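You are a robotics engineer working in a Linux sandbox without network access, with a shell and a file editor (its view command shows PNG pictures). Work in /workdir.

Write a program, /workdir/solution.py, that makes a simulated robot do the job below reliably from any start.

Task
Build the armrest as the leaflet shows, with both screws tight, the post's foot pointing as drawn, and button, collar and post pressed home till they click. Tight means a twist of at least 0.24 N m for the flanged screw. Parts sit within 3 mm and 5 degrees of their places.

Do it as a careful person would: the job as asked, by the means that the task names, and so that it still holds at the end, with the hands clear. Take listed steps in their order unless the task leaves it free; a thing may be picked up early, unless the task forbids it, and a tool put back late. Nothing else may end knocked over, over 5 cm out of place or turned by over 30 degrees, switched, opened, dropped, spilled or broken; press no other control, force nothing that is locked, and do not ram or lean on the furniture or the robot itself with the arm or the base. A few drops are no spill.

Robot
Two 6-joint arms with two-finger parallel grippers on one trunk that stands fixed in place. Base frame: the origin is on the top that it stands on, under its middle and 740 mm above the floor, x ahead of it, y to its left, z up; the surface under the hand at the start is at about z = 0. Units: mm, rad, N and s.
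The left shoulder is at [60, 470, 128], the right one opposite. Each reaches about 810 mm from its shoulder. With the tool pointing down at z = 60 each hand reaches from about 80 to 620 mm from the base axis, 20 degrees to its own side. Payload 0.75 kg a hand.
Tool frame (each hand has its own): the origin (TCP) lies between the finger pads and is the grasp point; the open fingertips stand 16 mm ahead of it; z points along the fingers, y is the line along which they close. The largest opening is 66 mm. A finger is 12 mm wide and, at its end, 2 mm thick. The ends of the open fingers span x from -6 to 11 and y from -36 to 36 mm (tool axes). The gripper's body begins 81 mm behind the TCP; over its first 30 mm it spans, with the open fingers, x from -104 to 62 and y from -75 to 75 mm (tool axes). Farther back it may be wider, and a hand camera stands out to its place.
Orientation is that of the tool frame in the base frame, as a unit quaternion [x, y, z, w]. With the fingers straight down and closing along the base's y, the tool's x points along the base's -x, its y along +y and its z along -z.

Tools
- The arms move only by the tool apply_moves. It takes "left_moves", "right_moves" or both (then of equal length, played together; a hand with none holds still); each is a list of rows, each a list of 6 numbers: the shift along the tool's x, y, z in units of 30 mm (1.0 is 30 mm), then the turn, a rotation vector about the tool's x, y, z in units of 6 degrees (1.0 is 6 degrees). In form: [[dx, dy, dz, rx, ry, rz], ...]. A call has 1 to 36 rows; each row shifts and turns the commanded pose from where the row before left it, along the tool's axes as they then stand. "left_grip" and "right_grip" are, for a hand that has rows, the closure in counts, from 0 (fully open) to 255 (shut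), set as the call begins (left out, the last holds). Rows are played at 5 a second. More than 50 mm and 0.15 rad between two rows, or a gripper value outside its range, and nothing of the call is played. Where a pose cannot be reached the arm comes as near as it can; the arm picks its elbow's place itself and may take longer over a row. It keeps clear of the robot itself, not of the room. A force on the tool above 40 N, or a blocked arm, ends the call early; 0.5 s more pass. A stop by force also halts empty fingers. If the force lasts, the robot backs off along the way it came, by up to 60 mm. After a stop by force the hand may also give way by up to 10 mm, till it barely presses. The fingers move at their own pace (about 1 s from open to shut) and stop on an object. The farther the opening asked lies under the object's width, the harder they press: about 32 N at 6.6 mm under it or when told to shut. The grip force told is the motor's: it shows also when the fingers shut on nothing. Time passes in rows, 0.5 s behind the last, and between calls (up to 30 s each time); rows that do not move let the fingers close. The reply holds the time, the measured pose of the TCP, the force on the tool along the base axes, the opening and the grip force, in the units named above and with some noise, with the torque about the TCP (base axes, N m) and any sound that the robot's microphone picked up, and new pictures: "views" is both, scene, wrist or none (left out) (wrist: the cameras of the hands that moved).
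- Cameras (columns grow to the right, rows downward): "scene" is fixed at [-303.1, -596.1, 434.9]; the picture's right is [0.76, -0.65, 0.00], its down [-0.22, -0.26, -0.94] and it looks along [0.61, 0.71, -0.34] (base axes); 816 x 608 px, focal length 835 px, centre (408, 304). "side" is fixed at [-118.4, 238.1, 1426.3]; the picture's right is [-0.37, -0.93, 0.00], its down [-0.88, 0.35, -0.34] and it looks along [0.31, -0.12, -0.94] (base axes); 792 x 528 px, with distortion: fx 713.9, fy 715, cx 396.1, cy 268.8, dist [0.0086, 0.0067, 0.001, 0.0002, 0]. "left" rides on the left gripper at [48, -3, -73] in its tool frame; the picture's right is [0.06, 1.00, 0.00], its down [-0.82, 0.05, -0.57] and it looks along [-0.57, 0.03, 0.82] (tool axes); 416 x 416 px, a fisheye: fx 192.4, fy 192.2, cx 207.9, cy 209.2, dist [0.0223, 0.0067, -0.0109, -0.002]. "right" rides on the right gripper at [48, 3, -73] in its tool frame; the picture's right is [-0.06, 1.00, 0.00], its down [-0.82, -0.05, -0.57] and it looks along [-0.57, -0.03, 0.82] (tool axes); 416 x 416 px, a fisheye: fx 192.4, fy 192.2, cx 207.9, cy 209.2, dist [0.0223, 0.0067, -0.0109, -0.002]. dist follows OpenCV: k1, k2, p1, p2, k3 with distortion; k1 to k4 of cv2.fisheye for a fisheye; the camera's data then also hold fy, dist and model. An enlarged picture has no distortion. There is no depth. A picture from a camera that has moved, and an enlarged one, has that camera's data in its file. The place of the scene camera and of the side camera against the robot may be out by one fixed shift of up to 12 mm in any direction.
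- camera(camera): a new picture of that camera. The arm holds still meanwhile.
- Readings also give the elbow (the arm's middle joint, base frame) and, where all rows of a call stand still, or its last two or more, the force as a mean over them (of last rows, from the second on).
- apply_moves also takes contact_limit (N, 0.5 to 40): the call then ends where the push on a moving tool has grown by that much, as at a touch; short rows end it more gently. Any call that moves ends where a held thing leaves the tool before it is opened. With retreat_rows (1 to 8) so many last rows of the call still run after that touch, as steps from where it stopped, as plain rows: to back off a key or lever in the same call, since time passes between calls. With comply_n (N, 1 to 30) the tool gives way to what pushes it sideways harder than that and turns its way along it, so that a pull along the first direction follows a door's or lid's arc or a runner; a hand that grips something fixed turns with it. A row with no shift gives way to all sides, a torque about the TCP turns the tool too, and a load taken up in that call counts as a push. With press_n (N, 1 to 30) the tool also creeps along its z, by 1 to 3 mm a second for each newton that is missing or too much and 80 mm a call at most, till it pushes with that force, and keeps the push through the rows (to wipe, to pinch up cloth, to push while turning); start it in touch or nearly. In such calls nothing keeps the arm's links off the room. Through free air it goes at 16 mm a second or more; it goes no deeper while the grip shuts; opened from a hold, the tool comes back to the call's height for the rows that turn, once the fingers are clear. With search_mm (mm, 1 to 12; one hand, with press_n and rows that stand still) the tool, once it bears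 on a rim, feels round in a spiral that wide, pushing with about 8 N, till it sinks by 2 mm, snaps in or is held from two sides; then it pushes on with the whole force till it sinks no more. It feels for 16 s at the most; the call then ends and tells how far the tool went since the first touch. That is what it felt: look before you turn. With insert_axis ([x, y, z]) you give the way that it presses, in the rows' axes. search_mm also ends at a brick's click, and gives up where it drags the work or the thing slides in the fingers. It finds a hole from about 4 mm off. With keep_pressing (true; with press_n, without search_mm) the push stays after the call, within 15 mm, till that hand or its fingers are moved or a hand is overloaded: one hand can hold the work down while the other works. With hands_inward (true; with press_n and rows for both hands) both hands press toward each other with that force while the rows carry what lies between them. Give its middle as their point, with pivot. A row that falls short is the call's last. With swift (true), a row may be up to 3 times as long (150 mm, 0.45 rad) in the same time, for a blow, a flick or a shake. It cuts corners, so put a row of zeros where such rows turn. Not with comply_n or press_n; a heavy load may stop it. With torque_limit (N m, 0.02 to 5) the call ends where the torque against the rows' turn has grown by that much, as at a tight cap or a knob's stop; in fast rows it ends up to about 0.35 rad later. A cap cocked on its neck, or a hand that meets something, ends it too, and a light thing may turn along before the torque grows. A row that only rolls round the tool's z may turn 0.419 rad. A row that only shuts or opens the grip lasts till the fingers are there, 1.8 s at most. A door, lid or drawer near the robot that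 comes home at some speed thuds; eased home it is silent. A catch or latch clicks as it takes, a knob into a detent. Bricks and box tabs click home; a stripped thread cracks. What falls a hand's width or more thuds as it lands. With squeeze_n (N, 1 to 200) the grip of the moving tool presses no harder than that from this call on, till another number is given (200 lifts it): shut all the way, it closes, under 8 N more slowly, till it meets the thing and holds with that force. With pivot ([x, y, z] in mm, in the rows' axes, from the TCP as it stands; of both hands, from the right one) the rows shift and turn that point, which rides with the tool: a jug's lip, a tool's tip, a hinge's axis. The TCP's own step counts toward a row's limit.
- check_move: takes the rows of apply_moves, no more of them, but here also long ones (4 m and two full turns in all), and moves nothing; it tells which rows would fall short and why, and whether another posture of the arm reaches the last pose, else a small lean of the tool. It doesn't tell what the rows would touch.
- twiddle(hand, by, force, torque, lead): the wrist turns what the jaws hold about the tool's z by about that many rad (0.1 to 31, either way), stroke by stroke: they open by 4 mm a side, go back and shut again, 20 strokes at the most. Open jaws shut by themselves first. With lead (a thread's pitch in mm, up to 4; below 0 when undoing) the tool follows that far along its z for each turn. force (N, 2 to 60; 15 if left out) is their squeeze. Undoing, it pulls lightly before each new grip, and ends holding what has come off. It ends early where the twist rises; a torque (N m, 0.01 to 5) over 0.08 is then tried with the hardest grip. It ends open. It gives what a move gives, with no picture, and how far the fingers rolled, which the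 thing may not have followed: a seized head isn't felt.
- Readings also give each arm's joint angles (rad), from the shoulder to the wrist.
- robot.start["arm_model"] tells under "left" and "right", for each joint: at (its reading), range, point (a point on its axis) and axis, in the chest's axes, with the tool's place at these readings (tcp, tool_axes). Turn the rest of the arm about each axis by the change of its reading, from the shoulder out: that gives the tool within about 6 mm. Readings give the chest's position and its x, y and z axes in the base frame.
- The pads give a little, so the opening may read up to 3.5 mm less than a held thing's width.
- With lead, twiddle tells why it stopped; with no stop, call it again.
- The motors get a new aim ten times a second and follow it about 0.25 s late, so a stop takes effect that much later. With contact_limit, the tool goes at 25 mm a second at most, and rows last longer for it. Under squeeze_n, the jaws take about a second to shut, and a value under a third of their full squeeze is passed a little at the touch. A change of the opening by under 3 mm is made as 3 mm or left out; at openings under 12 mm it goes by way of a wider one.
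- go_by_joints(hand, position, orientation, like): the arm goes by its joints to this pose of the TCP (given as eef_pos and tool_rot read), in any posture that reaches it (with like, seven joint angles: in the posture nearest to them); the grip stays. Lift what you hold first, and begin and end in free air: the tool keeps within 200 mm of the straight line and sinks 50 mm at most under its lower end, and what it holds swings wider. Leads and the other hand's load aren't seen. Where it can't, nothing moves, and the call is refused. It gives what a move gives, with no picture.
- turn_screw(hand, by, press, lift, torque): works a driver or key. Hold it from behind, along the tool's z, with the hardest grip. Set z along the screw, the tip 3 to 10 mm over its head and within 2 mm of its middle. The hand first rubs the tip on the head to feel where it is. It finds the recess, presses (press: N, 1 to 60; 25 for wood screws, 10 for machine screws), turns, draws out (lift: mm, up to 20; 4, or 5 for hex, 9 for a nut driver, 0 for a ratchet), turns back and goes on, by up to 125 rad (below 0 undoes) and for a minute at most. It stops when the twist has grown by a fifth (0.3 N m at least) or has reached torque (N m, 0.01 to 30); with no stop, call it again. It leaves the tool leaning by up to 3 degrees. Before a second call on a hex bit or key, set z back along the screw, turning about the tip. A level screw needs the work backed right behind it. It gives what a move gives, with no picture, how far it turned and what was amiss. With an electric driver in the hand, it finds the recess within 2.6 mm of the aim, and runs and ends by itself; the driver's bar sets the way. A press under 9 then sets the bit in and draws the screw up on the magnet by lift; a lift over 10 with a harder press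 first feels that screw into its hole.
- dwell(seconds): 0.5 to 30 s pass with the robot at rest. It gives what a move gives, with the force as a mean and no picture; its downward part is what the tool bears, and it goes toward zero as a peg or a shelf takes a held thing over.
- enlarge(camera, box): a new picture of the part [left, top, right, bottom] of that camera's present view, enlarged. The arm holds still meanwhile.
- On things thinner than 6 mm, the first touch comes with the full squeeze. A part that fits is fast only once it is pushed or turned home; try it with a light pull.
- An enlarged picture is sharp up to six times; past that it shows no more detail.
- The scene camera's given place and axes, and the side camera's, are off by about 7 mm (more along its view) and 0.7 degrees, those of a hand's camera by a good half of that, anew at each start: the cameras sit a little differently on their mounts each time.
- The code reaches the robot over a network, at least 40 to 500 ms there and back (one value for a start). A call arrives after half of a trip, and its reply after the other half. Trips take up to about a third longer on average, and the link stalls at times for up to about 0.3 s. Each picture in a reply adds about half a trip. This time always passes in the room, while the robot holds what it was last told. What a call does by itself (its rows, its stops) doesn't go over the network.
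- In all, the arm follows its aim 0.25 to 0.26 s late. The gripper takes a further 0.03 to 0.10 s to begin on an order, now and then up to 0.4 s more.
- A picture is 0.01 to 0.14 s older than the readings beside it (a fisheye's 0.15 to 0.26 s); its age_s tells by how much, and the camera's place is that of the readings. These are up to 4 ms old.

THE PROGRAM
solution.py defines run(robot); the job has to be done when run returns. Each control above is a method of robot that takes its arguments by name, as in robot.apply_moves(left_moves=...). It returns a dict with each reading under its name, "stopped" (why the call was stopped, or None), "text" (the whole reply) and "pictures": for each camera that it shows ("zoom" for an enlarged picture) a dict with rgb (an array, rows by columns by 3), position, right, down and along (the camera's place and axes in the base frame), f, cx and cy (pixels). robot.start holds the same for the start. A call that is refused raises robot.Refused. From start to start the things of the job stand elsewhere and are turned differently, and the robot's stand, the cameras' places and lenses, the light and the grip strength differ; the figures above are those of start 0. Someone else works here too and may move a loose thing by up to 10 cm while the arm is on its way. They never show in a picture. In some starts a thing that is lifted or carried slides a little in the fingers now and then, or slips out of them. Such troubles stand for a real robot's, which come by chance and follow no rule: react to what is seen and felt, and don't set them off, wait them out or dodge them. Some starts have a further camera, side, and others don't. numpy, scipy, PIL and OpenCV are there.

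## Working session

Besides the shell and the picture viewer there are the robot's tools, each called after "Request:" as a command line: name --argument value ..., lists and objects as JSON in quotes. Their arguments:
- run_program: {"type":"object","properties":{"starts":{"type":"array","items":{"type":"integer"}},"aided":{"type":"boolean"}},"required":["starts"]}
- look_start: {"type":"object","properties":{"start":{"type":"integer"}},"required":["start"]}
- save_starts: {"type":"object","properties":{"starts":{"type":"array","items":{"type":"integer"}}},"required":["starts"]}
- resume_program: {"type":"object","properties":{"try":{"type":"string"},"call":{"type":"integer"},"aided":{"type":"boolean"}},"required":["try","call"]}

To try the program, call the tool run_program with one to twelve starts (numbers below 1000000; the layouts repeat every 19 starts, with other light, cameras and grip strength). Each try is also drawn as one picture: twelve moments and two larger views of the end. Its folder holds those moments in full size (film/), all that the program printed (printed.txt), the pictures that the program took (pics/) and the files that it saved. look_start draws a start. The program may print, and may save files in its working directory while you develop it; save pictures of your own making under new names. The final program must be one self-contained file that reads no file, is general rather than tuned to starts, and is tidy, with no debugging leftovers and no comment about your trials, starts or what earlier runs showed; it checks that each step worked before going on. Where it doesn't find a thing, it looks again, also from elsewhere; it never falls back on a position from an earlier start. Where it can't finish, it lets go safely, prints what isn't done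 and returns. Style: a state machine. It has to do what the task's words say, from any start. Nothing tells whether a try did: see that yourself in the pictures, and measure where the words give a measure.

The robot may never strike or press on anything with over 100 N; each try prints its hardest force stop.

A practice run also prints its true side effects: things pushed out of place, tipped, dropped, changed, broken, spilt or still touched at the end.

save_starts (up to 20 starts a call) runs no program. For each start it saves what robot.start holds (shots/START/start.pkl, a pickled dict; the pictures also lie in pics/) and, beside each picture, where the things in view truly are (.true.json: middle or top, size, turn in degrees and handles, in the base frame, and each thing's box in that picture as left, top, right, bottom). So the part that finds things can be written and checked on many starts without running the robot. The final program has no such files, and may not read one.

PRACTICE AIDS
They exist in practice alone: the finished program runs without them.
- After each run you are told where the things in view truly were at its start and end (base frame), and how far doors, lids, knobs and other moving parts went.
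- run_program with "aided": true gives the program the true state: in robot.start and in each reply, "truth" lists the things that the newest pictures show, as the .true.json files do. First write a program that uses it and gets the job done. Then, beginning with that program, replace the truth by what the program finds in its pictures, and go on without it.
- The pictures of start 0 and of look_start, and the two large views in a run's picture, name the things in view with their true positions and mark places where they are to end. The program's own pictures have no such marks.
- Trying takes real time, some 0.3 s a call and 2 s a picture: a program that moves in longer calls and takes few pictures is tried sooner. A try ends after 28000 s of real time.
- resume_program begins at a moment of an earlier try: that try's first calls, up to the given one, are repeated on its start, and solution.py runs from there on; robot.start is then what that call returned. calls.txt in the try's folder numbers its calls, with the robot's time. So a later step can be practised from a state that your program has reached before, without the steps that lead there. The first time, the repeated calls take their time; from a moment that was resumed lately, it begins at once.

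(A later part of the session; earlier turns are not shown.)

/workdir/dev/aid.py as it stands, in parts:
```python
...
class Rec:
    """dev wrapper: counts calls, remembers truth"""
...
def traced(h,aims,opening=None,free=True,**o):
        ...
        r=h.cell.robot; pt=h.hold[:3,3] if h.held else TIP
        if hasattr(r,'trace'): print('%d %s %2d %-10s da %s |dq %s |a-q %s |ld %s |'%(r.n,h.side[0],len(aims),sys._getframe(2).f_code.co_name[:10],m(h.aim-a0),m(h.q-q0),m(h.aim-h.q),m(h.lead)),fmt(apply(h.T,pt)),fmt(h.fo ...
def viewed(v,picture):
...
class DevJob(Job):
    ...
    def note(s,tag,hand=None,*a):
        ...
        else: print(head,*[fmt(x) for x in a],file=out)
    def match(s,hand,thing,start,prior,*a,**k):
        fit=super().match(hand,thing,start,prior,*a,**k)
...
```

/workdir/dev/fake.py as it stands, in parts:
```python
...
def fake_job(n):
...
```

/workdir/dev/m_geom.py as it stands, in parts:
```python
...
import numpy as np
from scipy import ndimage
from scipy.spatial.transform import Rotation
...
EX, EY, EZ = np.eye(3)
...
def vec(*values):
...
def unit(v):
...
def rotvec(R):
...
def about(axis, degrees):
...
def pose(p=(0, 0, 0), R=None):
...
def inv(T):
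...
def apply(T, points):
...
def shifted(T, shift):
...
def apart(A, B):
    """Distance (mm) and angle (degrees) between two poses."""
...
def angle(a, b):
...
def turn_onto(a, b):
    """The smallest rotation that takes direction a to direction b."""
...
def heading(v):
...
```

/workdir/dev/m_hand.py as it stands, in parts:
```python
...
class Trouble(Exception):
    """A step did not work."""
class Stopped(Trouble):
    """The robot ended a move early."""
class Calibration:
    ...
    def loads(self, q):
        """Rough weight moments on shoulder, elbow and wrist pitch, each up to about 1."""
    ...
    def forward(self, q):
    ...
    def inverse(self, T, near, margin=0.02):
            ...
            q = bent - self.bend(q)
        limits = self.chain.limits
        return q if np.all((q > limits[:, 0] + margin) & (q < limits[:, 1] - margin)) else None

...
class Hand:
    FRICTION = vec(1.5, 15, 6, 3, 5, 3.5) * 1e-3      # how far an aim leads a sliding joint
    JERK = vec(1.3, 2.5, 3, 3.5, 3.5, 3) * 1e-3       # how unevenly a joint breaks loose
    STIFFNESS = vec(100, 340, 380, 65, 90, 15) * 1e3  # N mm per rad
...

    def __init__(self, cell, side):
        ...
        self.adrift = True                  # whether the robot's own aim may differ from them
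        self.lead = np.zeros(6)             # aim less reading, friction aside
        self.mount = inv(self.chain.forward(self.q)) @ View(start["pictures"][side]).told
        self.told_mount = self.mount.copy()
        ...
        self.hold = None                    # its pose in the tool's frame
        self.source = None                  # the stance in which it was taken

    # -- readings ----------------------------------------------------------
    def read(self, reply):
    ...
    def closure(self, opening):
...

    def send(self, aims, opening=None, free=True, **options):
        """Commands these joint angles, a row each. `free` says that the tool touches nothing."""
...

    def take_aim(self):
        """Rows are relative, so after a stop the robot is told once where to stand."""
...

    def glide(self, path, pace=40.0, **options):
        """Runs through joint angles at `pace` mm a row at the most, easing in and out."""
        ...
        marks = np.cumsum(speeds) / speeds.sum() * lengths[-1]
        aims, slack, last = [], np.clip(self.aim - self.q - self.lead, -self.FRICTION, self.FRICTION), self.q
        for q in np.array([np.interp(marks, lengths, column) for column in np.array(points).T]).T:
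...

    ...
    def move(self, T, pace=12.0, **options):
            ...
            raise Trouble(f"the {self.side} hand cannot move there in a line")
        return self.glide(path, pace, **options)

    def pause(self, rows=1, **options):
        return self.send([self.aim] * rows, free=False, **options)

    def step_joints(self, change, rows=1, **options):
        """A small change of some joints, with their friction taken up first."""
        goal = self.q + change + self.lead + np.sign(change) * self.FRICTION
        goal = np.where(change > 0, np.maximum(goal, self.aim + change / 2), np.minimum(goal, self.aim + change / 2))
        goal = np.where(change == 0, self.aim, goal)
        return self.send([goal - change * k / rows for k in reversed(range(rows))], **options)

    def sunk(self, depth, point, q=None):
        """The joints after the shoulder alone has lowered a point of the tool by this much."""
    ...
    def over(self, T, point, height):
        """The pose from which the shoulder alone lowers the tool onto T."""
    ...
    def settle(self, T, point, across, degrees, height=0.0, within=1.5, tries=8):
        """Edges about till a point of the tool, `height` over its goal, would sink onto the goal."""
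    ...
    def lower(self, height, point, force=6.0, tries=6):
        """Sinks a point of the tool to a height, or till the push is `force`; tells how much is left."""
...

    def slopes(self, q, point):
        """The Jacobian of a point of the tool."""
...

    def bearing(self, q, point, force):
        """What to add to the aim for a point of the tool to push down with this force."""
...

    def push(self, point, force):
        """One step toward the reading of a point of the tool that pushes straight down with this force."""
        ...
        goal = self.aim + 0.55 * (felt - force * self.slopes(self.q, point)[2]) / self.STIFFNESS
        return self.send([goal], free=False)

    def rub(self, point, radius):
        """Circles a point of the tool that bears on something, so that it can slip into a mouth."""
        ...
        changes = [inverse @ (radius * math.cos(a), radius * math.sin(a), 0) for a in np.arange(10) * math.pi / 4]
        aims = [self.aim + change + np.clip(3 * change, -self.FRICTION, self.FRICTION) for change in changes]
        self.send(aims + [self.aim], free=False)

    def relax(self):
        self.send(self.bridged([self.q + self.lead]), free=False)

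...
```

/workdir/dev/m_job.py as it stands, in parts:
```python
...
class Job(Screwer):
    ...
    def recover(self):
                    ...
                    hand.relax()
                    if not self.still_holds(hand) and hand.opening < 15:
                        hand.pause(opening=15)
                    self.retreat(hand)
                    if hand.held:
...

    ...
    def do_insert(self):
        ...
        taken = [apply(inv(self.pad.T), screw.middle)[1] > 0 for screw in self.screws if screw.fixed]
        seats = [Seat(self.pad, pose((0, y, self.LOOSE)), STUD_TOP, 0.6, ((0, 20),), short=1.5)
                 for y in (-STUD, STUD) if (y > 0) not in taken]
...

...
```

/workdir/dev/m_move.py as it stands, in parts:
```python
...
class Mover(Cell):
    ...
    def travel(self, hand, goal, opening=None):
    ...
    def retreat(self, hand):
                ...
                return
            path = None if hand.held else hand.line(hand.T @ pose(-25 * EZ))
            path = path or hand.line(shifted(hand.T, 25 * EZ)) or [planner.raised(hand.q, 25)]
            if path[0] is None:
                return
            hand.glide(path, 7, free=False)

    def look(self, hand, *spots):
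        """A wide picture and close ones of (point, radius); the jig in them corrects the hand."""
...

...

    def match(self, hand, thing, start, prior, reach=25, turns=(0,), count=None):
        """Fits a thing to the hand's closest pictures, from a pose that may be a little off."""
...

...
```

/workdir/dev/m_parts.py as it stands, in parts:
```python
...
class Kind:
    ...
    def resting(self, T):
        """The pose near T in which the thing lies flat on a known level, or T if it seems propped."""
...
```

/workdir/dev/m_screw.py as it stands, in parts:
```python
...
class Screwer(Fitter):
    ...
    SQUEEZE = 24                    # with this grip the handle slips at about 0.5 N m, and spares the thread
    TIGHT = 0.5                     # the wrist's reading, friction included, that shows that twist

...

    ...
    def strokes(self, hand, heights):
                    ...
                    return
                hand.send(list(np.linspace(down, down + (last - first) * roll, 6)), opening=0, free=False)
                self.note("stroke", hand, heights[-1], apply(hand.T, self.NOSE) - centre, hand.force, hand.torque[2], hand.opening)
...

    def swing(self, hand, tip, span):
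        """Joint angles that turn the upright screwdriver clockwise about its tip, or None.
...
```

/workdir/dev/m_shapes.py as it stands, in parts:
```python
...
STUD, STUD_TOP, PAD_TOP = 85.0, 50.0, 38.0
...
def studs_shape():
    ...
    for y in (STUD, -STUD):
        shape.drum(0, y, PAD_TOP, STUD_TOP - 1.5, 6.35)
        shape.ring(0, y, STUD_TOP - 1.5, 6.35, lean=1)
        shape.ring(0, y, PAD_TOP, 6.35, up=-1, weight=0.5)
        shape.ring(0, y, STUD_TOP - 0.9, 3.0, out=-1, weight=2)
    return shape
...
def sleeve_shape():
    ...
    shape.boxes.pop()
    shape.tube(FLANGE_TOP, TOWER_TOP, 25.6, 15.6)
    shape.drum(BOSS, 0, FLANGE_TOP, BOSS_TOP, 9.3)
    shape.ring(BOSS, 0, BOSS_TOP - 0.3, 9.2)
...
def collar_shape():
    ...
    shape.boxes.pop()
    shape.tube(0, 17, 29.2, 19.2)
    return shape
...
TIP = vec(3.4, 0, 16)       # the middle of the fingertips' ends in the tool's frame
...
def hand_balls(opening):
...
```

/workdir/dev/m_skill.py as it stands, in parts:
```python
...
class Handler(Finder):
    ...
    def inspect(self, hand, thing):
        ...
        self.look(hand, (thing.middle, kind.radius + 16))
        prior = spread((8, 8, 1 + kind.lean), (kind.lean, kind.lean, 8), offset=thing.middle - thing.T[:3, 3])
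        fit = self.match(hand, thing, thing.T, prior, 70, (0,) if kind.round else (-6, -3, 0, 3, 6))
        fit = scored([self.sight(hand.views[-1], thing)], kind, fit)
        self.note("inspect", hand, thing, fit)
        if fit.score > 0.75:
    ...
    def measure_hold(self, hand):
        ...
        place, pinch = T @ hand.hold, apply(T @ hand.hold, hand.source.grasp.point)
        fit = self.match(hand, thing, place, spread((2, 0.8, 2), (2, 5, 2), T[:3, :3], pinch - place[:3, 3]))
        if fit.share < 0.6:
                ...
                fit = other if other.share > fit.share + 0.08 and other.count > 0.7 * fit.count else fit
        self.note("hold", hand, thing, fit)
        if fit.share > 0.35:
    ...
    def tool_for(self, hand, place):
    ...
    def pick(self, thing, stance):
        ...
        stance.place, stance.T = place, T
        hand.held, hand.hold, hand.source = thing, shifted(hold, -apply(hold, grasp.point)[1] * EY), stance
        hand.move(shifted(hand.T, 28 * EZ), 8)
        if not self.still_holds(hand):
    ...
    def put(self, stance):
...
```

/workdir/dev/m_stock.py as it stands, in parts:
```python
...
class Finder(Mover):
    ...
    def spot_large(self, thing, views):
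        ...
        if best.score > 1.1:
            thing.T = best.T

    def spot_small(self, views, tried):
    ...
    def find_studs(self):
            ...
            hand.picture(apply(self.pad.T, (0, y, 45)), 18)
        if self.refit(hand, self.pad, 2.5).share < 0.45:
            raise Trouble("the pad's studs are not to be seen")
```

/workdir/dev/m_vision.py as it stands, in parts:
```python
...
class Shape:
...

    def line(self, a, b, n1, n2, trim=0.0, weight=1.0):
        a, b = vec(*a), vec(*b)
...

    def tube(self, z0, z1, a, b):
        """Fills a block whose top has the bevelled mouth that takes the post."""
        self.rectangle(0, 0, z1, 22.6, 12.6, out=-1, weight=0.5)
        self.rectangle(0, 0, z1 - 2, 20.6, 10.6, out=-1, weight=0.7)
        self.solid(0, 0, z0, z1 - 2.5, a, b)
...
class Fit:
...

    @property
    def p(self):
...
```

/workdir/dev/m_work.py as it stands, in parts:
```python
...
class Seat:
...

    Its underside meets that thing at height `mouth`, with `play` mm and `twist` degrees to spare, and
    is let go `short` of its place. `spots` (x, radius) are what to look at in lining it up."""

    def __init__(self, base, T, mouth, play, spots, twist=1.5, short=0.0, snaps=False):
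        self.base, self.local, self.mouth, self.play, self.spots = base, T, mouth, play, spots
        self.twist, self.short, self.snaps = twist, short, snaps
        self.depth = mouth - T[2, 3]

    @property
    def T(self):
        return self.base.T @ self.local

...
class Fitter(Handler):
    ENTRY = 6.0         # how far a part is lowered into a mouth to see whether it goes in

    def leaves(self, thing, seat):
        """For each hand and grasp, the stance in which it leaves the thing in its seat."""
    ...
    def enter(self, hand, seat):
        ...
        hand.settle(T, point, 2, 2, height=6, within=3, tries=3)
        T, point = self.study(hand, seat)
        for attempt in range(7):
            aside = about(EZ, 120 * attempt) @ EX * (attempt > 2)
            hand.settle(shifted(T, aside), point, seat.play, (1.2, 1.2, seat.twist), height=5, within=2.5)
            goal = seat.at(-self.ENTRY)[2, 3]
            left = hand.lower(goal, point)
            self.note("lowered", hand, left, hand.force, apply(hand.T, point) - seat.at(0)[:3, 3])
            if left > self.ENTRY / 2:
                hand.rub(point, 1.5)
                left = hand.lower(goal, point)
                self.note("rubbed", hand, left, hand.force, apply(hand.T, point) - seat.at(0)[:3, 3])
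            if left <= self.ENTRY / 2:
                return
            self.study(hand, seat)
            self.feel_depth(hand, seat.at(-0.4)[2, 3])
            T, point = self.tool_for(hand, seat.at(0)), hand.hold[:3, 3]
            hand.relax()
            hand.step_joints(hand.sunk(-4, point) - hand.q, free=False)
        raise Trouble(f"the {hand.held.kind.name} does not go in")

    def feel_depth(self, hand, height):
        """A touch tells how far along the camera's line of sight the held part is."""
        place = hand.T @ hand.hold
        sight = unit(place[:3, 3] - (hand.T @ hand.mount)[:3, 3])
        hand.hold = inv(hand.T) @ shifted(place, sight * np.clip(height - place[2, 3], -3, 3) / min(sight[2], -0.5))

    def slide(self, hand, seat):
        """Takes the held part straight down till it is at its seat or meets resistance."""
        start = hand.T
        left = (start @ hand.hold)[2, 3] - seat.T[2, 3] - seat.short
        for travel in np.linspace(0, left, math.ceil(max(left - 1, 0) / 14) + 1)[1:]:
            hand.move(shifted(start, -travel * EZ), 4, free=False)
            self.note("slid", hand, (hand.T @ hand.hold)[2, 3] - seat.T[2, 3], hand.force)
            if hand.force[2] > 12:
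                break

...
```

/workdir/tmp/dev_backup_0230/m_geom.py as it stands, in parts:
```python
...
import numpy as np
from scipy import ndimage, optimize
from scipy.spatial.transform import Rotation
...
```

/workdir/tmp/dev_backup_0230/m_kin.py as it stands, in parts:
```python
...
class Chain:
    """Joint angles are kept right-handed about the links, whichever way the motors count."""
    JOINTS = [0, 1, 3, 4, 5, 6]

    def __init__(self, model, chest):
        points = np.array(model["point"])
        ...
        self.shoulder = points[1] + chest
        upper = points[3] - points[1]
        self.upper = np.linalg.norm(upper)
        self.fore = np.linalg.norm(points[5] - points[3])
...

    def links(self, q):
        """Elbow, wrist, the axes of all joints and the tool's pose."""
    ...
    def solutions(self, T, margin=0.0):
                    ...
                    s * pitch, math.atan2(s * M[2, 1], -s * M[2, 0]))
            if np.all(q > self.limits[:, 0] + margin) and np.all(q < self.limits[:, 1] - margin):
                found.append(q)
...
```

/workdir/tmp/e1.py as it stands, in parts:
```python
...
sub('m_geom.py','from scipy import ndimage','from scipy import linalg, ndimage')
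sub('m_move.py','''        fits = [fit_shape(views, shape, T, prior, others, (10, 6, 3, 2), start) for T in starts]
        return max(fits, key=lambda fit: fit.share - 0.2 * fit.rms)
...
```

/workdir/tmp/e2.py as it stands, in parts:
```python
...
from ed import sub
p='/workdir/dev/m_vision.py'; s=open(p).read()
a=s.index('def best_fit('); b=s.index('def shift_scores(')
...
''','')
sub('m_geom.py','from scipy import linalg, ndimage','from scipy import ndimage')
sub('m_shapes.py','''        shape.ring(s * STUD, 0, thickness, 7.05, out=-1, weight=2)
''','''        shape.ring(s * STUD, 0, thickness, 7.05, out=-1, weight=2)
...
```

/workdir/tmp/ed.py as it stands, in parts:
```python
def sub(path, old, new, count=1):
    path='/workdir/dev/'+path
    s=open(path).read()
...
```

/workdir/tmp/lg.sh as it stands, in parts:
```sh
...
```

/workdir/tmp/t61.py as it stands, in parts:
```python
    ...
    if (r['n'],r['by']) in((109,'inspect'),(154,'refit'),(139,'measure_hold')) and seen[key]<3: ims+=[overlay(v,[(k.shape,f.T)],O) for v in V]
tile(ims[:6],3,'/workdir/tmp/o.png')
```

```bash
cd /workdir; cat > tmp/e3.py <<'EOF'
import sys,re; sys.path.insert(0,'/workdir/tmp')
from ed import sub
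def cut(path,a,b,new):
    p='/workdir/dev/'+path; s=open(p).read(); i=s.index(a); j=s.index(b,i) if b else len(s)
    open(p,'w').write(s[:i]+new+s[j:])
# shapes
sub('m_vision.py','def tube(self, z0, z1, a, b):','def tube(self, z0, z1, a, b, bevel):')
sub('m_vision.py','''z1, 22.6, 12.6, out=-1, weight=0.5)
        self.rectangle(0, 0, z1 - 2, ''','''z1, 20.6 + bevel, 10.6 + bevel, out=-1, weight=0.5)
        self.rectangle(0, 0, z1 - bevel, ''')
sub('m_shapes.py','TOWER_TOP, 25.6, 15.6)\n','TOWER_TOP, 25.6, 15.6, 1.5)\n')
sub('m_shapes.py','shape.tube(0, 17, 29.2, 19.2)','shape.tube(0, 17, 29.2, 19.2, 2)')
sub('m_shapes.py','''STUD_TOP - 1.5, 6.35)
''','''STUD_TOP - 1.5, 6.35, weight=0.5)
''')
sub('m_shapes.py','''        shape.ring(0, y, PAD_TOP, 6.35, up=-1, weight=0.5)
''','''        shape.ring(0, y, STUD_TOP, 4.3, out=-1, weight=0.5)
''')
# kinematics
sub('m_kin.py','''    JOINTS = [0, 1, 3, 4, 5, 6]
''','''    JOINTS = [0, 1, 3, 4, 5, 6]
    INWARD = 1.34       # how far the waist turns toward the trunk
''')
sub('m_kin.py','''        upper = points[3] - points[1]
''','''        self.limits[0, int(self.shoulder[1] < 0)] = -math.copysign(self.INWARD, self.shoulder[1])
        upper = points[3] - points[1]
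''')
sub('m_kin.py','''    def links(self, q):''','''    def allows(self, q, margin):
        margins = margin * vec(0.3, 1, 1, 1, 1, 1) if margin > 0 else margin
        return bool(np.all((q > self.limits[:, 0] + margins) & (q < self.limits[:, 1] - margins)))

    def links(self, q):''')
sub('m_kin.py','if np.all(q > self.limits[:, 0] + margin) and np.all(q < self.limits[:, 1] - margin):','if self.allows(q, margin):')
sub('m_hand.py','''        limits = self.chain.limits
        return q if np.all((q > limits[:, 0] + margin) & (q < limits[:, 1] - margin)) else None''','''        return q if self.chain.allows(q, margin) else None''')
# hand
sub('m_hand.py','''    FRICTION = vec(1.5, 15, 6, 3, 5, 3.5) * 1e-3      # how far an aim leads a sliding joint
''','''    FRICTION = vec(1.5, 2, 2, 3, 5, 3.5) * 1e-3       # how far an aim leads a sliding joint
    DRAG = vec(0, 26, 5, 0, 0, 0) * 1e-3              # how much farther under its full weight
    SAG = vec(0, 34, 4, 0, 0, 0) * 1e-3               # how far that weight pulls it off its aim
''')
sub('m_hand.py','''        self.lead = np.zeros(6)             # aim less reading, friction aside
''','''        self.bias = np.zeros(6)             # what has been learnt beyond SAG
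        self.roughness = np.ones(6)         # and as a factor on the friction
''')
sub('m_hand.py','''        self.source = None                  # the stance in which it was taken
''','''        self.felt = False                   # whether a touch has told its height in the fingers
        self.source = None                  # the stance in which it was taken
''')
cut('m_hand.py','    def send(self','    def take_aim','''    def band(self, q):
        """Middle and half width of the range of aims, less the readings, in which the joints stay put."""
        weight = self.calibration.loads(q).sum(1)
        return self.bias - self.SAG * weight, self.roughness * (self.FRICTION + self.DRAG * np.abs(weight))

    def aim_for(self, q, way):
        """The aim that brings the joints to rest at q, coming from below (way 1) or from above (way -1)."""
        lead, friction = self.band(q)
        return q + lead + way * friction

    def way(self):
        """Where in their bands the joints stand: -1 and 1 are the edges."""
        lead, friction = self.band(self.q)
        return (self.aim - self.q - lead) / friction

    def send(self, aims, opening=None, free=True, **options):
        """Commands these joint angles, a row each. `free` says that the tool touches nothing."""
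        if opening is not None:
            options[self.side + "_grip"] = self.closure(opening)
        before, aims = self.q, self.bridged(aims)
        self.views = []
        for first in range(0, len(aims), 36):
            poses = [self.chain.forward(aim) for aim in [self.aim] + aims[first:first + 36]]
            steps = [inv(a) @ b for a, b in zip(poses, poses[1:])]
            rows = [np.r_[step[:3, 3] / 30, np.degrees(rotvec(step[:3, :3])) / 6].round(7).tolist() for step in steps]
            reply = self.cell.call("apply_moves", **{self.side + "_moves": rows}, **options)
            self.aim = aims[first + len(rows) - 1].copy()
            short = any("out of reach" in key for key in reply)
            if reply["stopped"] or short:
                self.aim, self.adrift = self.q.copy(), True
                if short:
                    self.take_aim()
                raise Stopped(f"the {self.side} hand was stopped: {reply['stopped'] or 'out of reach'}")
        if free and not self.touching:
            last = aims[-1] - aims[-4] if len(aims) > 3 else self.q - before
            sliding = (np.abs(self.q - before) > 3e-3) & (np.abs(last) > 1e-3)
            way = self.way()
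            expected = np.where(sliding, np.sign(last), np.clip(way, -1, 1))
            self.bias += (0.65 if len(aims) > 5 else 0.45) * (way - expected) * self.band(self.q)[1]
            self.roughness = np.clip(self.roughness + 0.1 * np.clip((way - expected) * expected, -1, 1), 0.6, 1.7)

''')
cut('m_hand.py','        aims, slack, last = [], np.clip','    def line(self','''        aims, way, last = [], np.clip(self.way(), -1, 1), self.q
        for q in np.array([np.interp(marks, lengths, column) for column in np.array(points).T]).T:
            way = np.clip(way + 5 * (q - last) / self.band(q)[1], -1, 1)
            aims.append(self.aim_for(q, way))
            last = q
        self.send(aims, **options)

    def bridged(self, aims):
        """The aims with rows put in where a step would be too long, or would cut a corner at the straight wrist."""
        out, last = [], self.aim
        for aim in aims:
            step = aim - last
            far, turn = apart(self.chain.forward(last), self.chain.forward(aim))
            count = max(far / 47, turn / (8.2 if np.abs(step[:5]).max() > 1e-9 else 23.6), 1e-6)
            if last[4] * aim[4] < 0.02:
                count = max(count, math.sqrt(abs(step[4]) * np.abs(step[:4]).max() / 0.003))
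            out += list(np.linspace(last, aim, math.ceil(count) + 1)[1:])
            last = aim
        return out

''')
sub('m_hand.py','        return self.glide(path, pace, **options)','        self.glide(path, pace, **options)')
sub('m_hand.py','        return self.send([self.aim] * rows, free=False, **options)','        self.send([self.aim] * rows, free=False, **options)')
sub('m_hand.py','goal = self.q + change + self.lead + np.sign(change) * self.FRICTION','goal = self.aim_for(self.q + change, np.sign(change))')
sub('m_hand.py','        return self.send([goal - change','        self.send([goal - change')
sub('m_hand.py','''    def slopes(self, q, point):''','''    def rise(self, height, point):
        """Lifts a point of the tool at least to a height."""
        for _ in range(4):
            left = height - apply(self.T, point)[2]
            if left > 0:
                self.step_joints(self.sunk(-left - 2, point) - self.q, rows=math.ceil(left / 8), free=False)

    def slopes(self, q, point):''')
cut('m_hand.py','    def bearing(','    def push(','''    def bearing(self, q, way, point, force):
        """The aim for a point of the tool to push down with this force at these joint angles."""
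        way = np.where(np.arange(6) == 1, 1, way)
        return self.aim_for(q, way) - force * self.slopes(q, point)[2] / self.STIFFNESS

''')
sub('m_hand.py','        return self.send([goal], free=False)','        self.send([goal], free=False)')
sub('m_hand.py','''        aims = [self.aim + change + np.clip(3 * change, -self.FRICTION, self.FRICTION) for change in changes]
''','''        friction = self.band(self.q)[1]
        aims = [self.aim + change + np.clip(3 * change, -friction, friction) for change in changes]
''')
sub('m_hand.py','self.send(self.bridged([self.q + self.lead]), free=False)','self.send([self.aim_for(self.q, 0)], free=False)')
sub('aid.py','m(h.lead))','m(h.band(h.q)[0]))')
# move
cut('m_move.py','            path = None if hand.held','    def look(','''            path = None
            if hand.q[4] > 0.25:
                path = None if hand.held else hand.line(hand.T @ pose(-25 * EZ))
                path = path or hand.line(shifted(hand.T, 25 * EZ))
            hand.glide(path or [hand.sunk(-25, TIP)], 7, free=False)

''')
cut('m_move.py','    def match(',None,'''    def match(self, hand, thing, centre, prior):
        """Fits a thing to the hand's closest pictures."""
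        views = sorted(hand.views, key=lambda view: view.f)[-1 - (thing.kind.radius > 40):]
        return best_fit(views, thing.kind.shape, centre, prior, self.screens(thing))

    def refit(self, hand, thing, slack=1.5):
        """Measures a part of the armrest in the hand's present pictures, if they show enough of it."""
        fit = self.match(hand, thing, thing.T, spread((slack, slack, 0.1), (0.05, 0.05, slack / 3)))
        self.note("refit", hand, thing, fit)
        if fit.share > 0.5 and fit.count > 40:
            thing.T = fit.T
        return thing.T is fit.T
''')
sub('m_stock.py','if self.refit(hand, self.pad, 2.5).share < 0.45:','if not self.refit(hand, self.pad, 2.5):')
sub('m_stock.py','''            thing.T = best.T
''','''            thing.T = thing.kind.resting(best.T)
''')
# skill
sub('m_skill.py','''        prior = spread((8, 8, 1 + kind.lean), (kind.lean, kind.lean, 8), offset=thing.middle - thing.T[:3, 3])
        fit = self.match(hand, thing, thing.T, prior, 70, (0,) if kind.round else (-6, -3, 0, 3, 6))
        fit = scored([self.sight(hand.views[-1], thing)], kind, fit)
''','''        prior = spread((8, 8, 0.7 * kind.lean), (kind.lean, kind.lean, 8), offset=thing.middle - thing.T[:3, 3])
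        fit = scored([self.sight(hand.views[-1], thing)], kind, self.match(hand, thing, kind.resting(thing.T), prior))
''')
cut('m_skill.py','        fit = self.match(hand, thing, place, spread((2, 0.8, 2)','        self.note("hold"','''        lever = pinch - place[:3, 3]
        prior = spread((2, 0.8, 2), (2, 5, 2), T[:3, :3], lever) + hand.felt * spread((99, 99, 0.3), 99)
        fit = self.match(hand, thing, place, prior)
        if fit.share < 0.6:
            prior = spread((4, 0.8, 4), (3, 9, 3), T[:3, :3], lever)
            for swing in (0, 20, -20):
                other = self.match(hand, thing, pose(pinch, about(T[:3, 1], swing)) @ pose(-pinch) @ place, prior)
                fit = other if other.share > fit.share + 0.12 and other.count > 0.8 * fit.count else fit
''')
sub('m_skill.py','''        hand.held, hand.hold, hand.source = thing, shifted(hold, -apply(hold, grasp.point)[1] * EY), stance
''','''        hand.held, hand.hold, hand.source, hand.felt = thing, shifted(hold, -apply(hold, grasp.point)[1] * EY), stance, False
''')
# work
cut('m_work.py','    Its underside meets','    @property','''    Its underside meets that thing at height `mouth`, with `play` mm and `twist` degrees to spare, and
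    is let go `short` of its place. `spots` (x, radius) are what to look at in lining it up.
    `landing` is the way to a flat beside a shallow mouth, on which the part can feel the mouth's height."""

    def __init__(self, base, T, mouth, play, spots, twist=1.5, short=0.0, snaps=False, landing=None):
        self.base, self.local, self.play, self.spots = base, T, play, spots
        self.twist, self.short, self.snaps, self.landing = twist, short, snaps, landing
        self.depth = mouth - T[2, 3]
        self.entry = min(self.depth - short, 8.0)       # how far the part is lowered to see whether it goes in

''')
sub('m_work.py','''    ENTRY = 6.0         # how far a part is lowered into a mouth to see whether it goes in

''','')
cut('m_work.py','        T, point = self.study(hand, seat)\n        for attempt','    def slide(','''        T, point = self.study(hand, seat)
        mouth = seat.at(0)[2, 3]
        if seat.landing is not None:
            hand.move(hand.over(shifted(T, seat.landing), point, 5), 6)
            hand.lower(mouth - 6, point)
            self.feel_depth(hand, mouth)
            hand.rise(mouth + 4, point)
            T, point = self.tool_for(hand, seat.at(0)), hand.hold[:3, 3]
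            hand.move(hand.over(T, point, 5), 6)
        for attempt in range(7):
            aside = about(EZ, 120 * attempt) @ EX * (attempt > 2)
            hand.settle(shifted(T, aside), point, seat.play, (1.2, 1.2, seat.twist), height=5, within=2.5)
            left = hand.lower(mouth - seat.entry, point)
            self.note("lowered", hand, left, hand.force, apply(hand.T, point) - seat.at(0)[:3, 3])
            if left > seat.entry / 2:
                hand.rub(point, 1.5)
                left = hand.lower(mouth - seat.entry, point)
                self.note("rubbed", hand, left, hand.force, apply(hand.T, point) - seat.at(0)[:3, 3])
            if left <= seat.entry / 2:
                return
            if not hand.felt:
                self.feel_depth(hand, mouth - 0.4)
            hand.rise(mouth + 3, hand.hold[:3, 3])
            T, point = self.study(hand, seat)
        raise Trouble(f"the {hand.held.kind.name} does not go in")

    def feel_depth(self, hand, height, most=4.0):
        """A touch at a known height tells how far along the camera's line of sight the held part is."""
        place = hand.T @ hand.hold
        sight = unit(place[:3, 3] - (hand.T @ hand.mount)[:3, 3])
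        self.note("felt", hand, height - place[2, 3], hand.force)
        hand.hold = inv(hand.T) @ shifted(place, sight * np.clip(height - place[2, 3], -most, most) / min(sight[2], -0.5))
        hand.felt = True

''')
sub('m_job.py','((0, 20),), short=1.5)','((0, 20),), short=1.5, landing=-12 * EX)')
EOF
python tmp/e3.py && cat >> tmp/ed.py <<'EOF'
def cut(path,a,b,new):
    p='/workdir/dev/'+path; s=open(p).read(); i=s.index(a); j=s.index(b,i) if b else len(s)
    open(p,'w').write(s[:i]+new+s[j:])
EOF
grep -n "lead\|FRICTION\|bridged" dev/m_*.py | grep -v m_hand
```

```text
dev/m_screw.py:59:                up[1] = hand.sunk(-2.5, TIP)[1] + hand.lead[1] - Hand.FRICTION[1]
dev/m_screw.py:60:                down[1] = hand.sunk(10, TIP)[1] + hand.lead[1] + Hand.FRICTION[1]
dev/m_screw.py:150:            slack = np.clip(slack + 5 * (q - last), -Hand.FRICTION, Hand.FRICTION) * (1, 0, 1, 1, 1, 1)
dev/m_screw.py:151:            aims.append(q + hand.lead + slack + hand.bearing(q, point, 11))
dev/m_screw.py:153:            hand.send(hand.bridged(aims[first:end]), free=False)
```

```bash
cd /workdir; cat > tmp/e4.py <<'EOF'
import sys,re; sys.path.insert(0,'/workdir/tmp')
from ed import *
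sub('m_geom.py','from scipy import ndimage','from scipy import ndimage, optimize')
sub('m_screw.py','''                up[1] = hand.sunk(-2.5, TIP)[1] + hand.lead[1] - Hand.FRICTION[1]
                down[1] = hand.sunk(10, TIP)[1] + hand.lead[1] + Hand.FRICTION[1]
                down[5] = first
                back = np.linspace(up, up + (first - up[5]) * roll, math.ceil((up[5] - first) / 0.41) + 1)
                hand.send([hand.aim, *back, down, down], opening=18, free=False)
''','''                up[1] = hand.aim_for(hand.sunk(-4, TIP), -1)[1]
                down[1], down[5] = hand.aim_for(hand.sunk(10, TIP), 1)[1], first
                hand.send([hand.aim, up, up + (first - up[5]) * roll, down, down], opening=18, free=False)
''')
sub('m_screw.py','hand.send(list(np.linspace(down, down + (last - first) * roll, 6)), opening=0, free=False)','hand.send([down, down + (last - first) * roll], opening=0, free=False)')
sub('m_screw.py','TIGHT = 0.5  ','TIGHT = 0.45 ')
cut('m_screw.py','    def swing(',None,'''    def stand_driver(self, hand, tip, turn, near=None):
        """Joint angles that stand the held screwdriver on a point, turned by `turn`, and how far it then leans.

        The wrist lies on its side, so that its pitch joint does most of the turning."""
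        chain, middle = hand.chain, heading(tip - hand.chain.shoulder)
        low, high = (chain.limits + np.outer((0.015, 0.1, 0, 0.1, 0.1, 0.1), (1, -1))).T
        low[2] = chain.crank + 0.2 + max(0, -hand.calibration.x[2])
        front = hand.hold[2, :3] * (1, 1, 0)

        def errors(q):
            driver = hand.calibration.forward(q) @ hand.hold
            twist = heading(turn_onto(driver[:3, 2], EZ) @ driver[:3, :3] @ front)
            return np.r_[(driver[:3, 3] - tip) / 0.1, driver[:2, 2] / 0.035, wrapped(math.radians(twist - middle - turn)) / 0.005,
                         (q[3] - math.pi / 2) / (0.01 + 0.2 * math.tanh(1.5 * q[4] ** 2))]

        near = vec(math.radians(middle), 0.4, 1.4, math.pi / 2, turn / 45, math.pi / 2) if near is None else near
        q = optimize.least_squares(errors, np.clip(near, low + 1e-4, high - 1e-4), bounds=(low, high), ftol=1e-4, max_nfev=40).x
        driver = hand.calibration.forward(q) @ hand.hold
        return q, angle(driver[:3, 2], EZ) + 10 * np.linalg.norm(driver[:3, 3] - tip)

    def swing(self, hand, tip, turns):
        """Joint angles and leans of the screwdriver along these turns."""
        found = [(None, 0)]
        for turn in turns:
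            found.append(self.stand_driver(hand, tip, turn, found[-1][0]))
        return zip(*found[1:])

    def best_turns(self, hand, tip):
        """The turns of a clockwise swing that reaches the cross's next slot, with as little lean as can be."""
        turns, room = np.arange(85, -66, -5), Planner(self, hand).room
        leans = [lean + 99 * (room.clearance(np.r_[placed_balls(hand.calibration.forward(q), hand_balls(34)), arm_balls(hand, q)]) < 2)
                 for q, lean in zip(*self.swing(hand, tip, turns))]
        options = [(max(leans[first:first + count]) + 0.03 * abs(turns[first] - 55) + extra, first, count)
                   for count, extra in ((22, 0), (21, 4)) for first in range(len(turns) - count + 1)]
        cost, first, count = min(options)
        self.note("turns", hand, turns[first], turns[first + count - 1], cost)
        if cost > 25:
            raise Trouble("the screwdriver cannot be turned on this screw")
        return turns[first:first + count]

    def tighten(self, hand, screw):
        """Turns a screw with the held screwdriver, swing by swing, till it meets the full twist."""
        def head(height):
            return apply(screw.T, (0, 0, 16 + height))

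        def start(height):
            q, lean = self.stand_driver(hand, head(height), turns[0])
            if lean > 22:
                raise Trouble("the screwdriver has shifted too far in the fingers")
            return q

        turns = self.best_turns(hand, head(0))
        self.travel(hand, start(25))
        hand.pause(opening=0, squeeze_n=self.SQUEEZE)
        self.look(hand, (head(40), 120), (head(14), 30))
        self.sight_tip(hand, screw)
        for _ in range(32):
            hand.glide([hand.sunk(-7, hand.hold[:3, 3], start(0))], 8)
            hand.pause()
            hand.picture(head(4), 22)
            self.sight_tip(hand, screw)
            hand.settle(hand.calibration.forward(start(0)), hand.hold[:3, 3], 0.8, 2.5, height=5, within=2.5)
            hand.lower(head(-8)[2], hand.hold[:3, 3])
            self.feel_depth(hand, head(-1.5)[2], 6)
            tight, way_back = self.turn(hand, next(self.swing(hand, head(-1.5), turns)))
            hand.rise(head(4)[2], hand.hold[:3, 3])
            hand.glide([hand.sunk(-11, hand.hold[:3, 3], q) for q in way_back], 26)
            if tight:
                hand.glide([start(25)], 8, opening=0, squeeze_n=200)
                return
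            screw.T[2, 3] = max(self.SEATED, screw.T[2, 3] - 0.25)
        raise Trouble("the screw does not get tight")

    def sight_tip(self, hand, screw):
        if not self.still_holds(hand):
            raise Trouble("the screwdriver slipped out of the fingers")
        self.refit(hand, screw)
        if not self.measure_hold(hand):
            raise Trouble("the screwdriver's tip is not to be seen")

    def turn(self, hand, path):
        """One swing with the bit pressed into the recess. It ends where the full twist is read twice running.

        Tells whether that happened, and the way back."""
        point, ways, press, twists = hand.hold[:3, 3], [np.zeros(6)], 10.0, [0.0]
        for last, q in zip(path, path[1:]):
            ways.append(np.clip(ways[-1] + 5 * (q - last) / hand.band(q)[1], -1, 1))
        for rows in np.array_split(np.arange(len(path)), 7):
            hand.send([hand.bearing(path[k], ways[k], point, press) for k in rows], free=False)
            press = np.clip(press + 0.5 * (10 - hand.force[2]), 2, 18)
            twists.append(hand.torque[2])
            self.note("turn", hand, rows[-1], apply(hand.T, point), hand.force, hand.torque, hand.opening)
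            if min(twists[-2:]) > self.TIGHT:
                break
        return min(twists[-2:]) > self.TIGHT, path[rows[-1]::-1]
''')
# recovery
sub('m_job.py','''                    if not self.still_holds(hand) and hand.opening < 15:
                        hand.pause(opening=15)
''','''                    if not self.still_holds(hand) and (hand.opening < 15 or hand.squeeze > 8):
                        hand.pause(opening=max(15, hand.opening + 10))
''')
sub('aid.py','''    def match(s,hand,thing,start,prior,*a,**k):''','''    def match(s,hand,thing,start,prior,*a,**k):''')
EOF
python tmp/e4.py; cat > tmp/t52.py <<'EOF'
import sys; sys.path.insert(0,'/workdir/dev')
from fake import *
Job.note=lambda s,*a:None
for n in (0,4,9,3,2):
    c=fake_job(n); h=c.hands[1]
    c.sleeve.T=c.jig@pose((0,0,42),about(EZ,-90)); c.plate.T=c.jig@pose((0,0,38),about(EZ,-90))
    h.held,h.hold=c.driver,inv(DRIVER.grasps[0].tool)
    for y in (-85,85):
        tip=apply(c.jig,(0,y,54)); t0=time.time()
        try: sp=c.best_turns(h,tip)
        except Trouble: print(n,y,'none'); continue
        t1=time.time(); path,leans=c.swing(h,tip,sp); P=np.array(path)
        print(n,y,sp[0],sp[-1],'%.2fs %.2fs'%(t1-t0,time.time()-t1),'lean %.1f %.1f %.1f'%(leans[0],max(leans[2:-2]),leans[-1]),'dq',np.abs(np.diff(P,axis=0)).max(0).round(2).tolist(),'q3 %.2f..%.2f'%(P[:,3].min(),P[:,3].max()),len(h.bridged([P[0]])) and '')
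EOF
python tmp/t52.py
```

```text
0 -85 55 -50 0.36s 0.23s lean 0.5 4.3 2.3 dq [0.05, 0.05, 0.08, 0.07, 0.13, 0.08] q3 1.32..1.83 
0 85 65 -40 0.50s 0.34s lean 8.8 2.7 5.0 dq [0.04, 0.13, 0.25, 0.12, 0.13, 0.28] q3 1.21..1.98 
4 -85 70 -35 0.36s 0.24s lean 0.4 4.9 4.5 dq [0.07, 0.05, 0.08, 0.1, 0.14, 0.09] q3 1.21..1.72 
4 85 80 -25 0.46s 0.27s lean 3.4 1.7 3.7 dq [0.04, 0.12, 0.22, 0.06, 0.12, 0.07] q3 1.23..1.64 
9 -85 60 -45 0.41s 0.23s lean 0.5 3.2 2.6 dq [0.04, 0.06, 0.09, 0.08, 0.12, 0.06] q3 1.27..1.82 
9 85 60 -45 0.50s 0.40s lean 12.0 5.0 9.2 dq [0.04, 0.11, 0.22, 0.14, 0.14, 0.22] q3 1.15..2.21 
3 -85 55 -50 0.38s 0.22s lean 0.5 3.5 0.5 dq [0.05, 0.05, 0.08, 0.05, 0.12, 0.06] q3 1.31..1.80 
3 85 55 -50 0.51s 0.34s lean 5.3 3.8 1.2 dq [0.04, 0.1, 0.19, 0.08, 0.13, 0.16] q3 1.19..1.95 
2 -85 55 -50 0.34s 0.23s lean 0.5 4.4 0.4 dq [0.05, 0.05, 0.07, 0.05, 0.13, 0.08] q3 1.32..1.78 
2 85 55 -50 0.48s 0.29s lean 0.7 1.9 0.8 dq [0.04, 0.08, 0.14, 0.06, 0.12, 0.04] q3 1.24..1.88 
```

```bash
cd /workdir; cat > solution.py <<'EOF'
import sys; sys.path.insert(0,'/workdir/dev')
from aid import *
def run(robot):
    job=DevJob(Rec(robot)); job.TRIES=2; job.run()
EOF
```

```text
(no output)
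```

Request:
run_program --starts '[0]' --aided true

```text
start 0: the program ran to its end; ended at 960 s after 621 calls; force stops 0; side effects: none; picture: runs/046_start0/film.png
truly, at the start (base frame, mm): backing plate middle [335.0, 240.0, 24.0], turned 0.0 degrees; arm sleeve middle [313.0, 434.0, 50.0], turned 164.0 degrees; button spring middle [269.0, 114.0, 13.0], turned -168.0 degrees; flanged screw middle [470.0, 62.0, 9.0], turned 33.0 degrees; flanged screw middle [369.0, -191.0, 9.0], turned -156.0 degrees; height button middle [323.0, -183.0, 11.0], turned -7.0 degrees; guide collar middle [120.0, -142.0, 9.0], turned 159.0 degrees; arm post middle [483.0, -111.0, 24.0], turned 1.0 degrees; arm pad middle [345.0, 35.0, 31.0], turned -90.0 degrees; cross screwdriver middle [435.0, -284.0, 15.0], turned -24.0 degrees; leaflet middle [629.0, 75.0, 133.0], turned -90.0 degrees
truly, at the end (base frame, mm): backing plate middle [346.0, 34.0, 40.0], turned -90.0 degrees; arm sleeve middle [346.0, 33.0, 92.0], turned -90.0 degrees; button spring middle [269.0, 114.0, 13.0], turned -168.0 degrees; flanged screw middle [346.0, 119.0, 47.0], turned 27.0 degrees; flanged screw middle [346.0, -51.0, 47.0], turned -155.0 degrees; height button middle [284.0, -185.0, 11.0], turned -22.0 degrees; guide collar middle [120.0, -142.0, 9.0], turned 159.0 degrees; arm post middle [483.0, -111.0, 24.0], turned 1.0 degrees; cross screwdriver middle [437.0, -257.0, 13.0], turned -12.0 degrees; insulating tape middle [635.0, 515.0, 10.0], turned -90.0 degrees; arm pad middle [346.0, 34.0, 31.0], turned -90.0 degrees; marker pen middle [655.0, -405.0, 9.0], turned -105.0 degrees; leaflet middle [629.0, 75.0, 133.0], turned -90.0 degrees
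tightening the screws: the right hand was stopped: stopped in row 5 (right hand): the held thing left the tool; the commanded pose is now the measured one
tightening the screws: the screwdriver could not be taken
Not done: tightening the screws; putting the screwdriver back; setting the spring in; pressing the button home; pressing the collar home; pressing the post home
```

```bash
cd /workdir; cat runs/046*/printed.txt | head; tmp/lg.sh 046 1 150 | grep -E "checkpoint|TROUBLE|\[[0-9]+ "
```

```text
tightening the screws: the right hand was stopped: stopped in row 5 (right hand): the held thing left the tool; the commanded pose is now the measured one
tightening the screws: the screwdriver could not be taken
Not done: tightening the screws; putting the screwdriver back; setting the spring in; pressing the button home; pressing the collar home; pressing the post home
checkpoint 65 PLATE real 106 cpu 33
checkpoint 100 SLEEVE real 150 cpu 37
checkpoint 140 INSERT real 192 cpu 42
checkpoint 172 INSERT real 247 cpu 52
checkpoint 209 RUN_DOWN real 306 cpu 57
checkpoint 416 TIGHTEN real 861 cpu 61
  [427 apply_moves] stopped in row 5 (right hand): the held thing left the tool; the commanded pose is now the measured one None
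427 TROUBLE TIGHTEN m_hand.Stopped: the right hand was stopped: stopped in row 5 (right hand): the held thing left the tool; the commanded pose is now
618 TROUBLE TIGHTEN m_hand.Trouble: the screwdriver could not be taken ['run', 'do_tighten', 'fetch']
```

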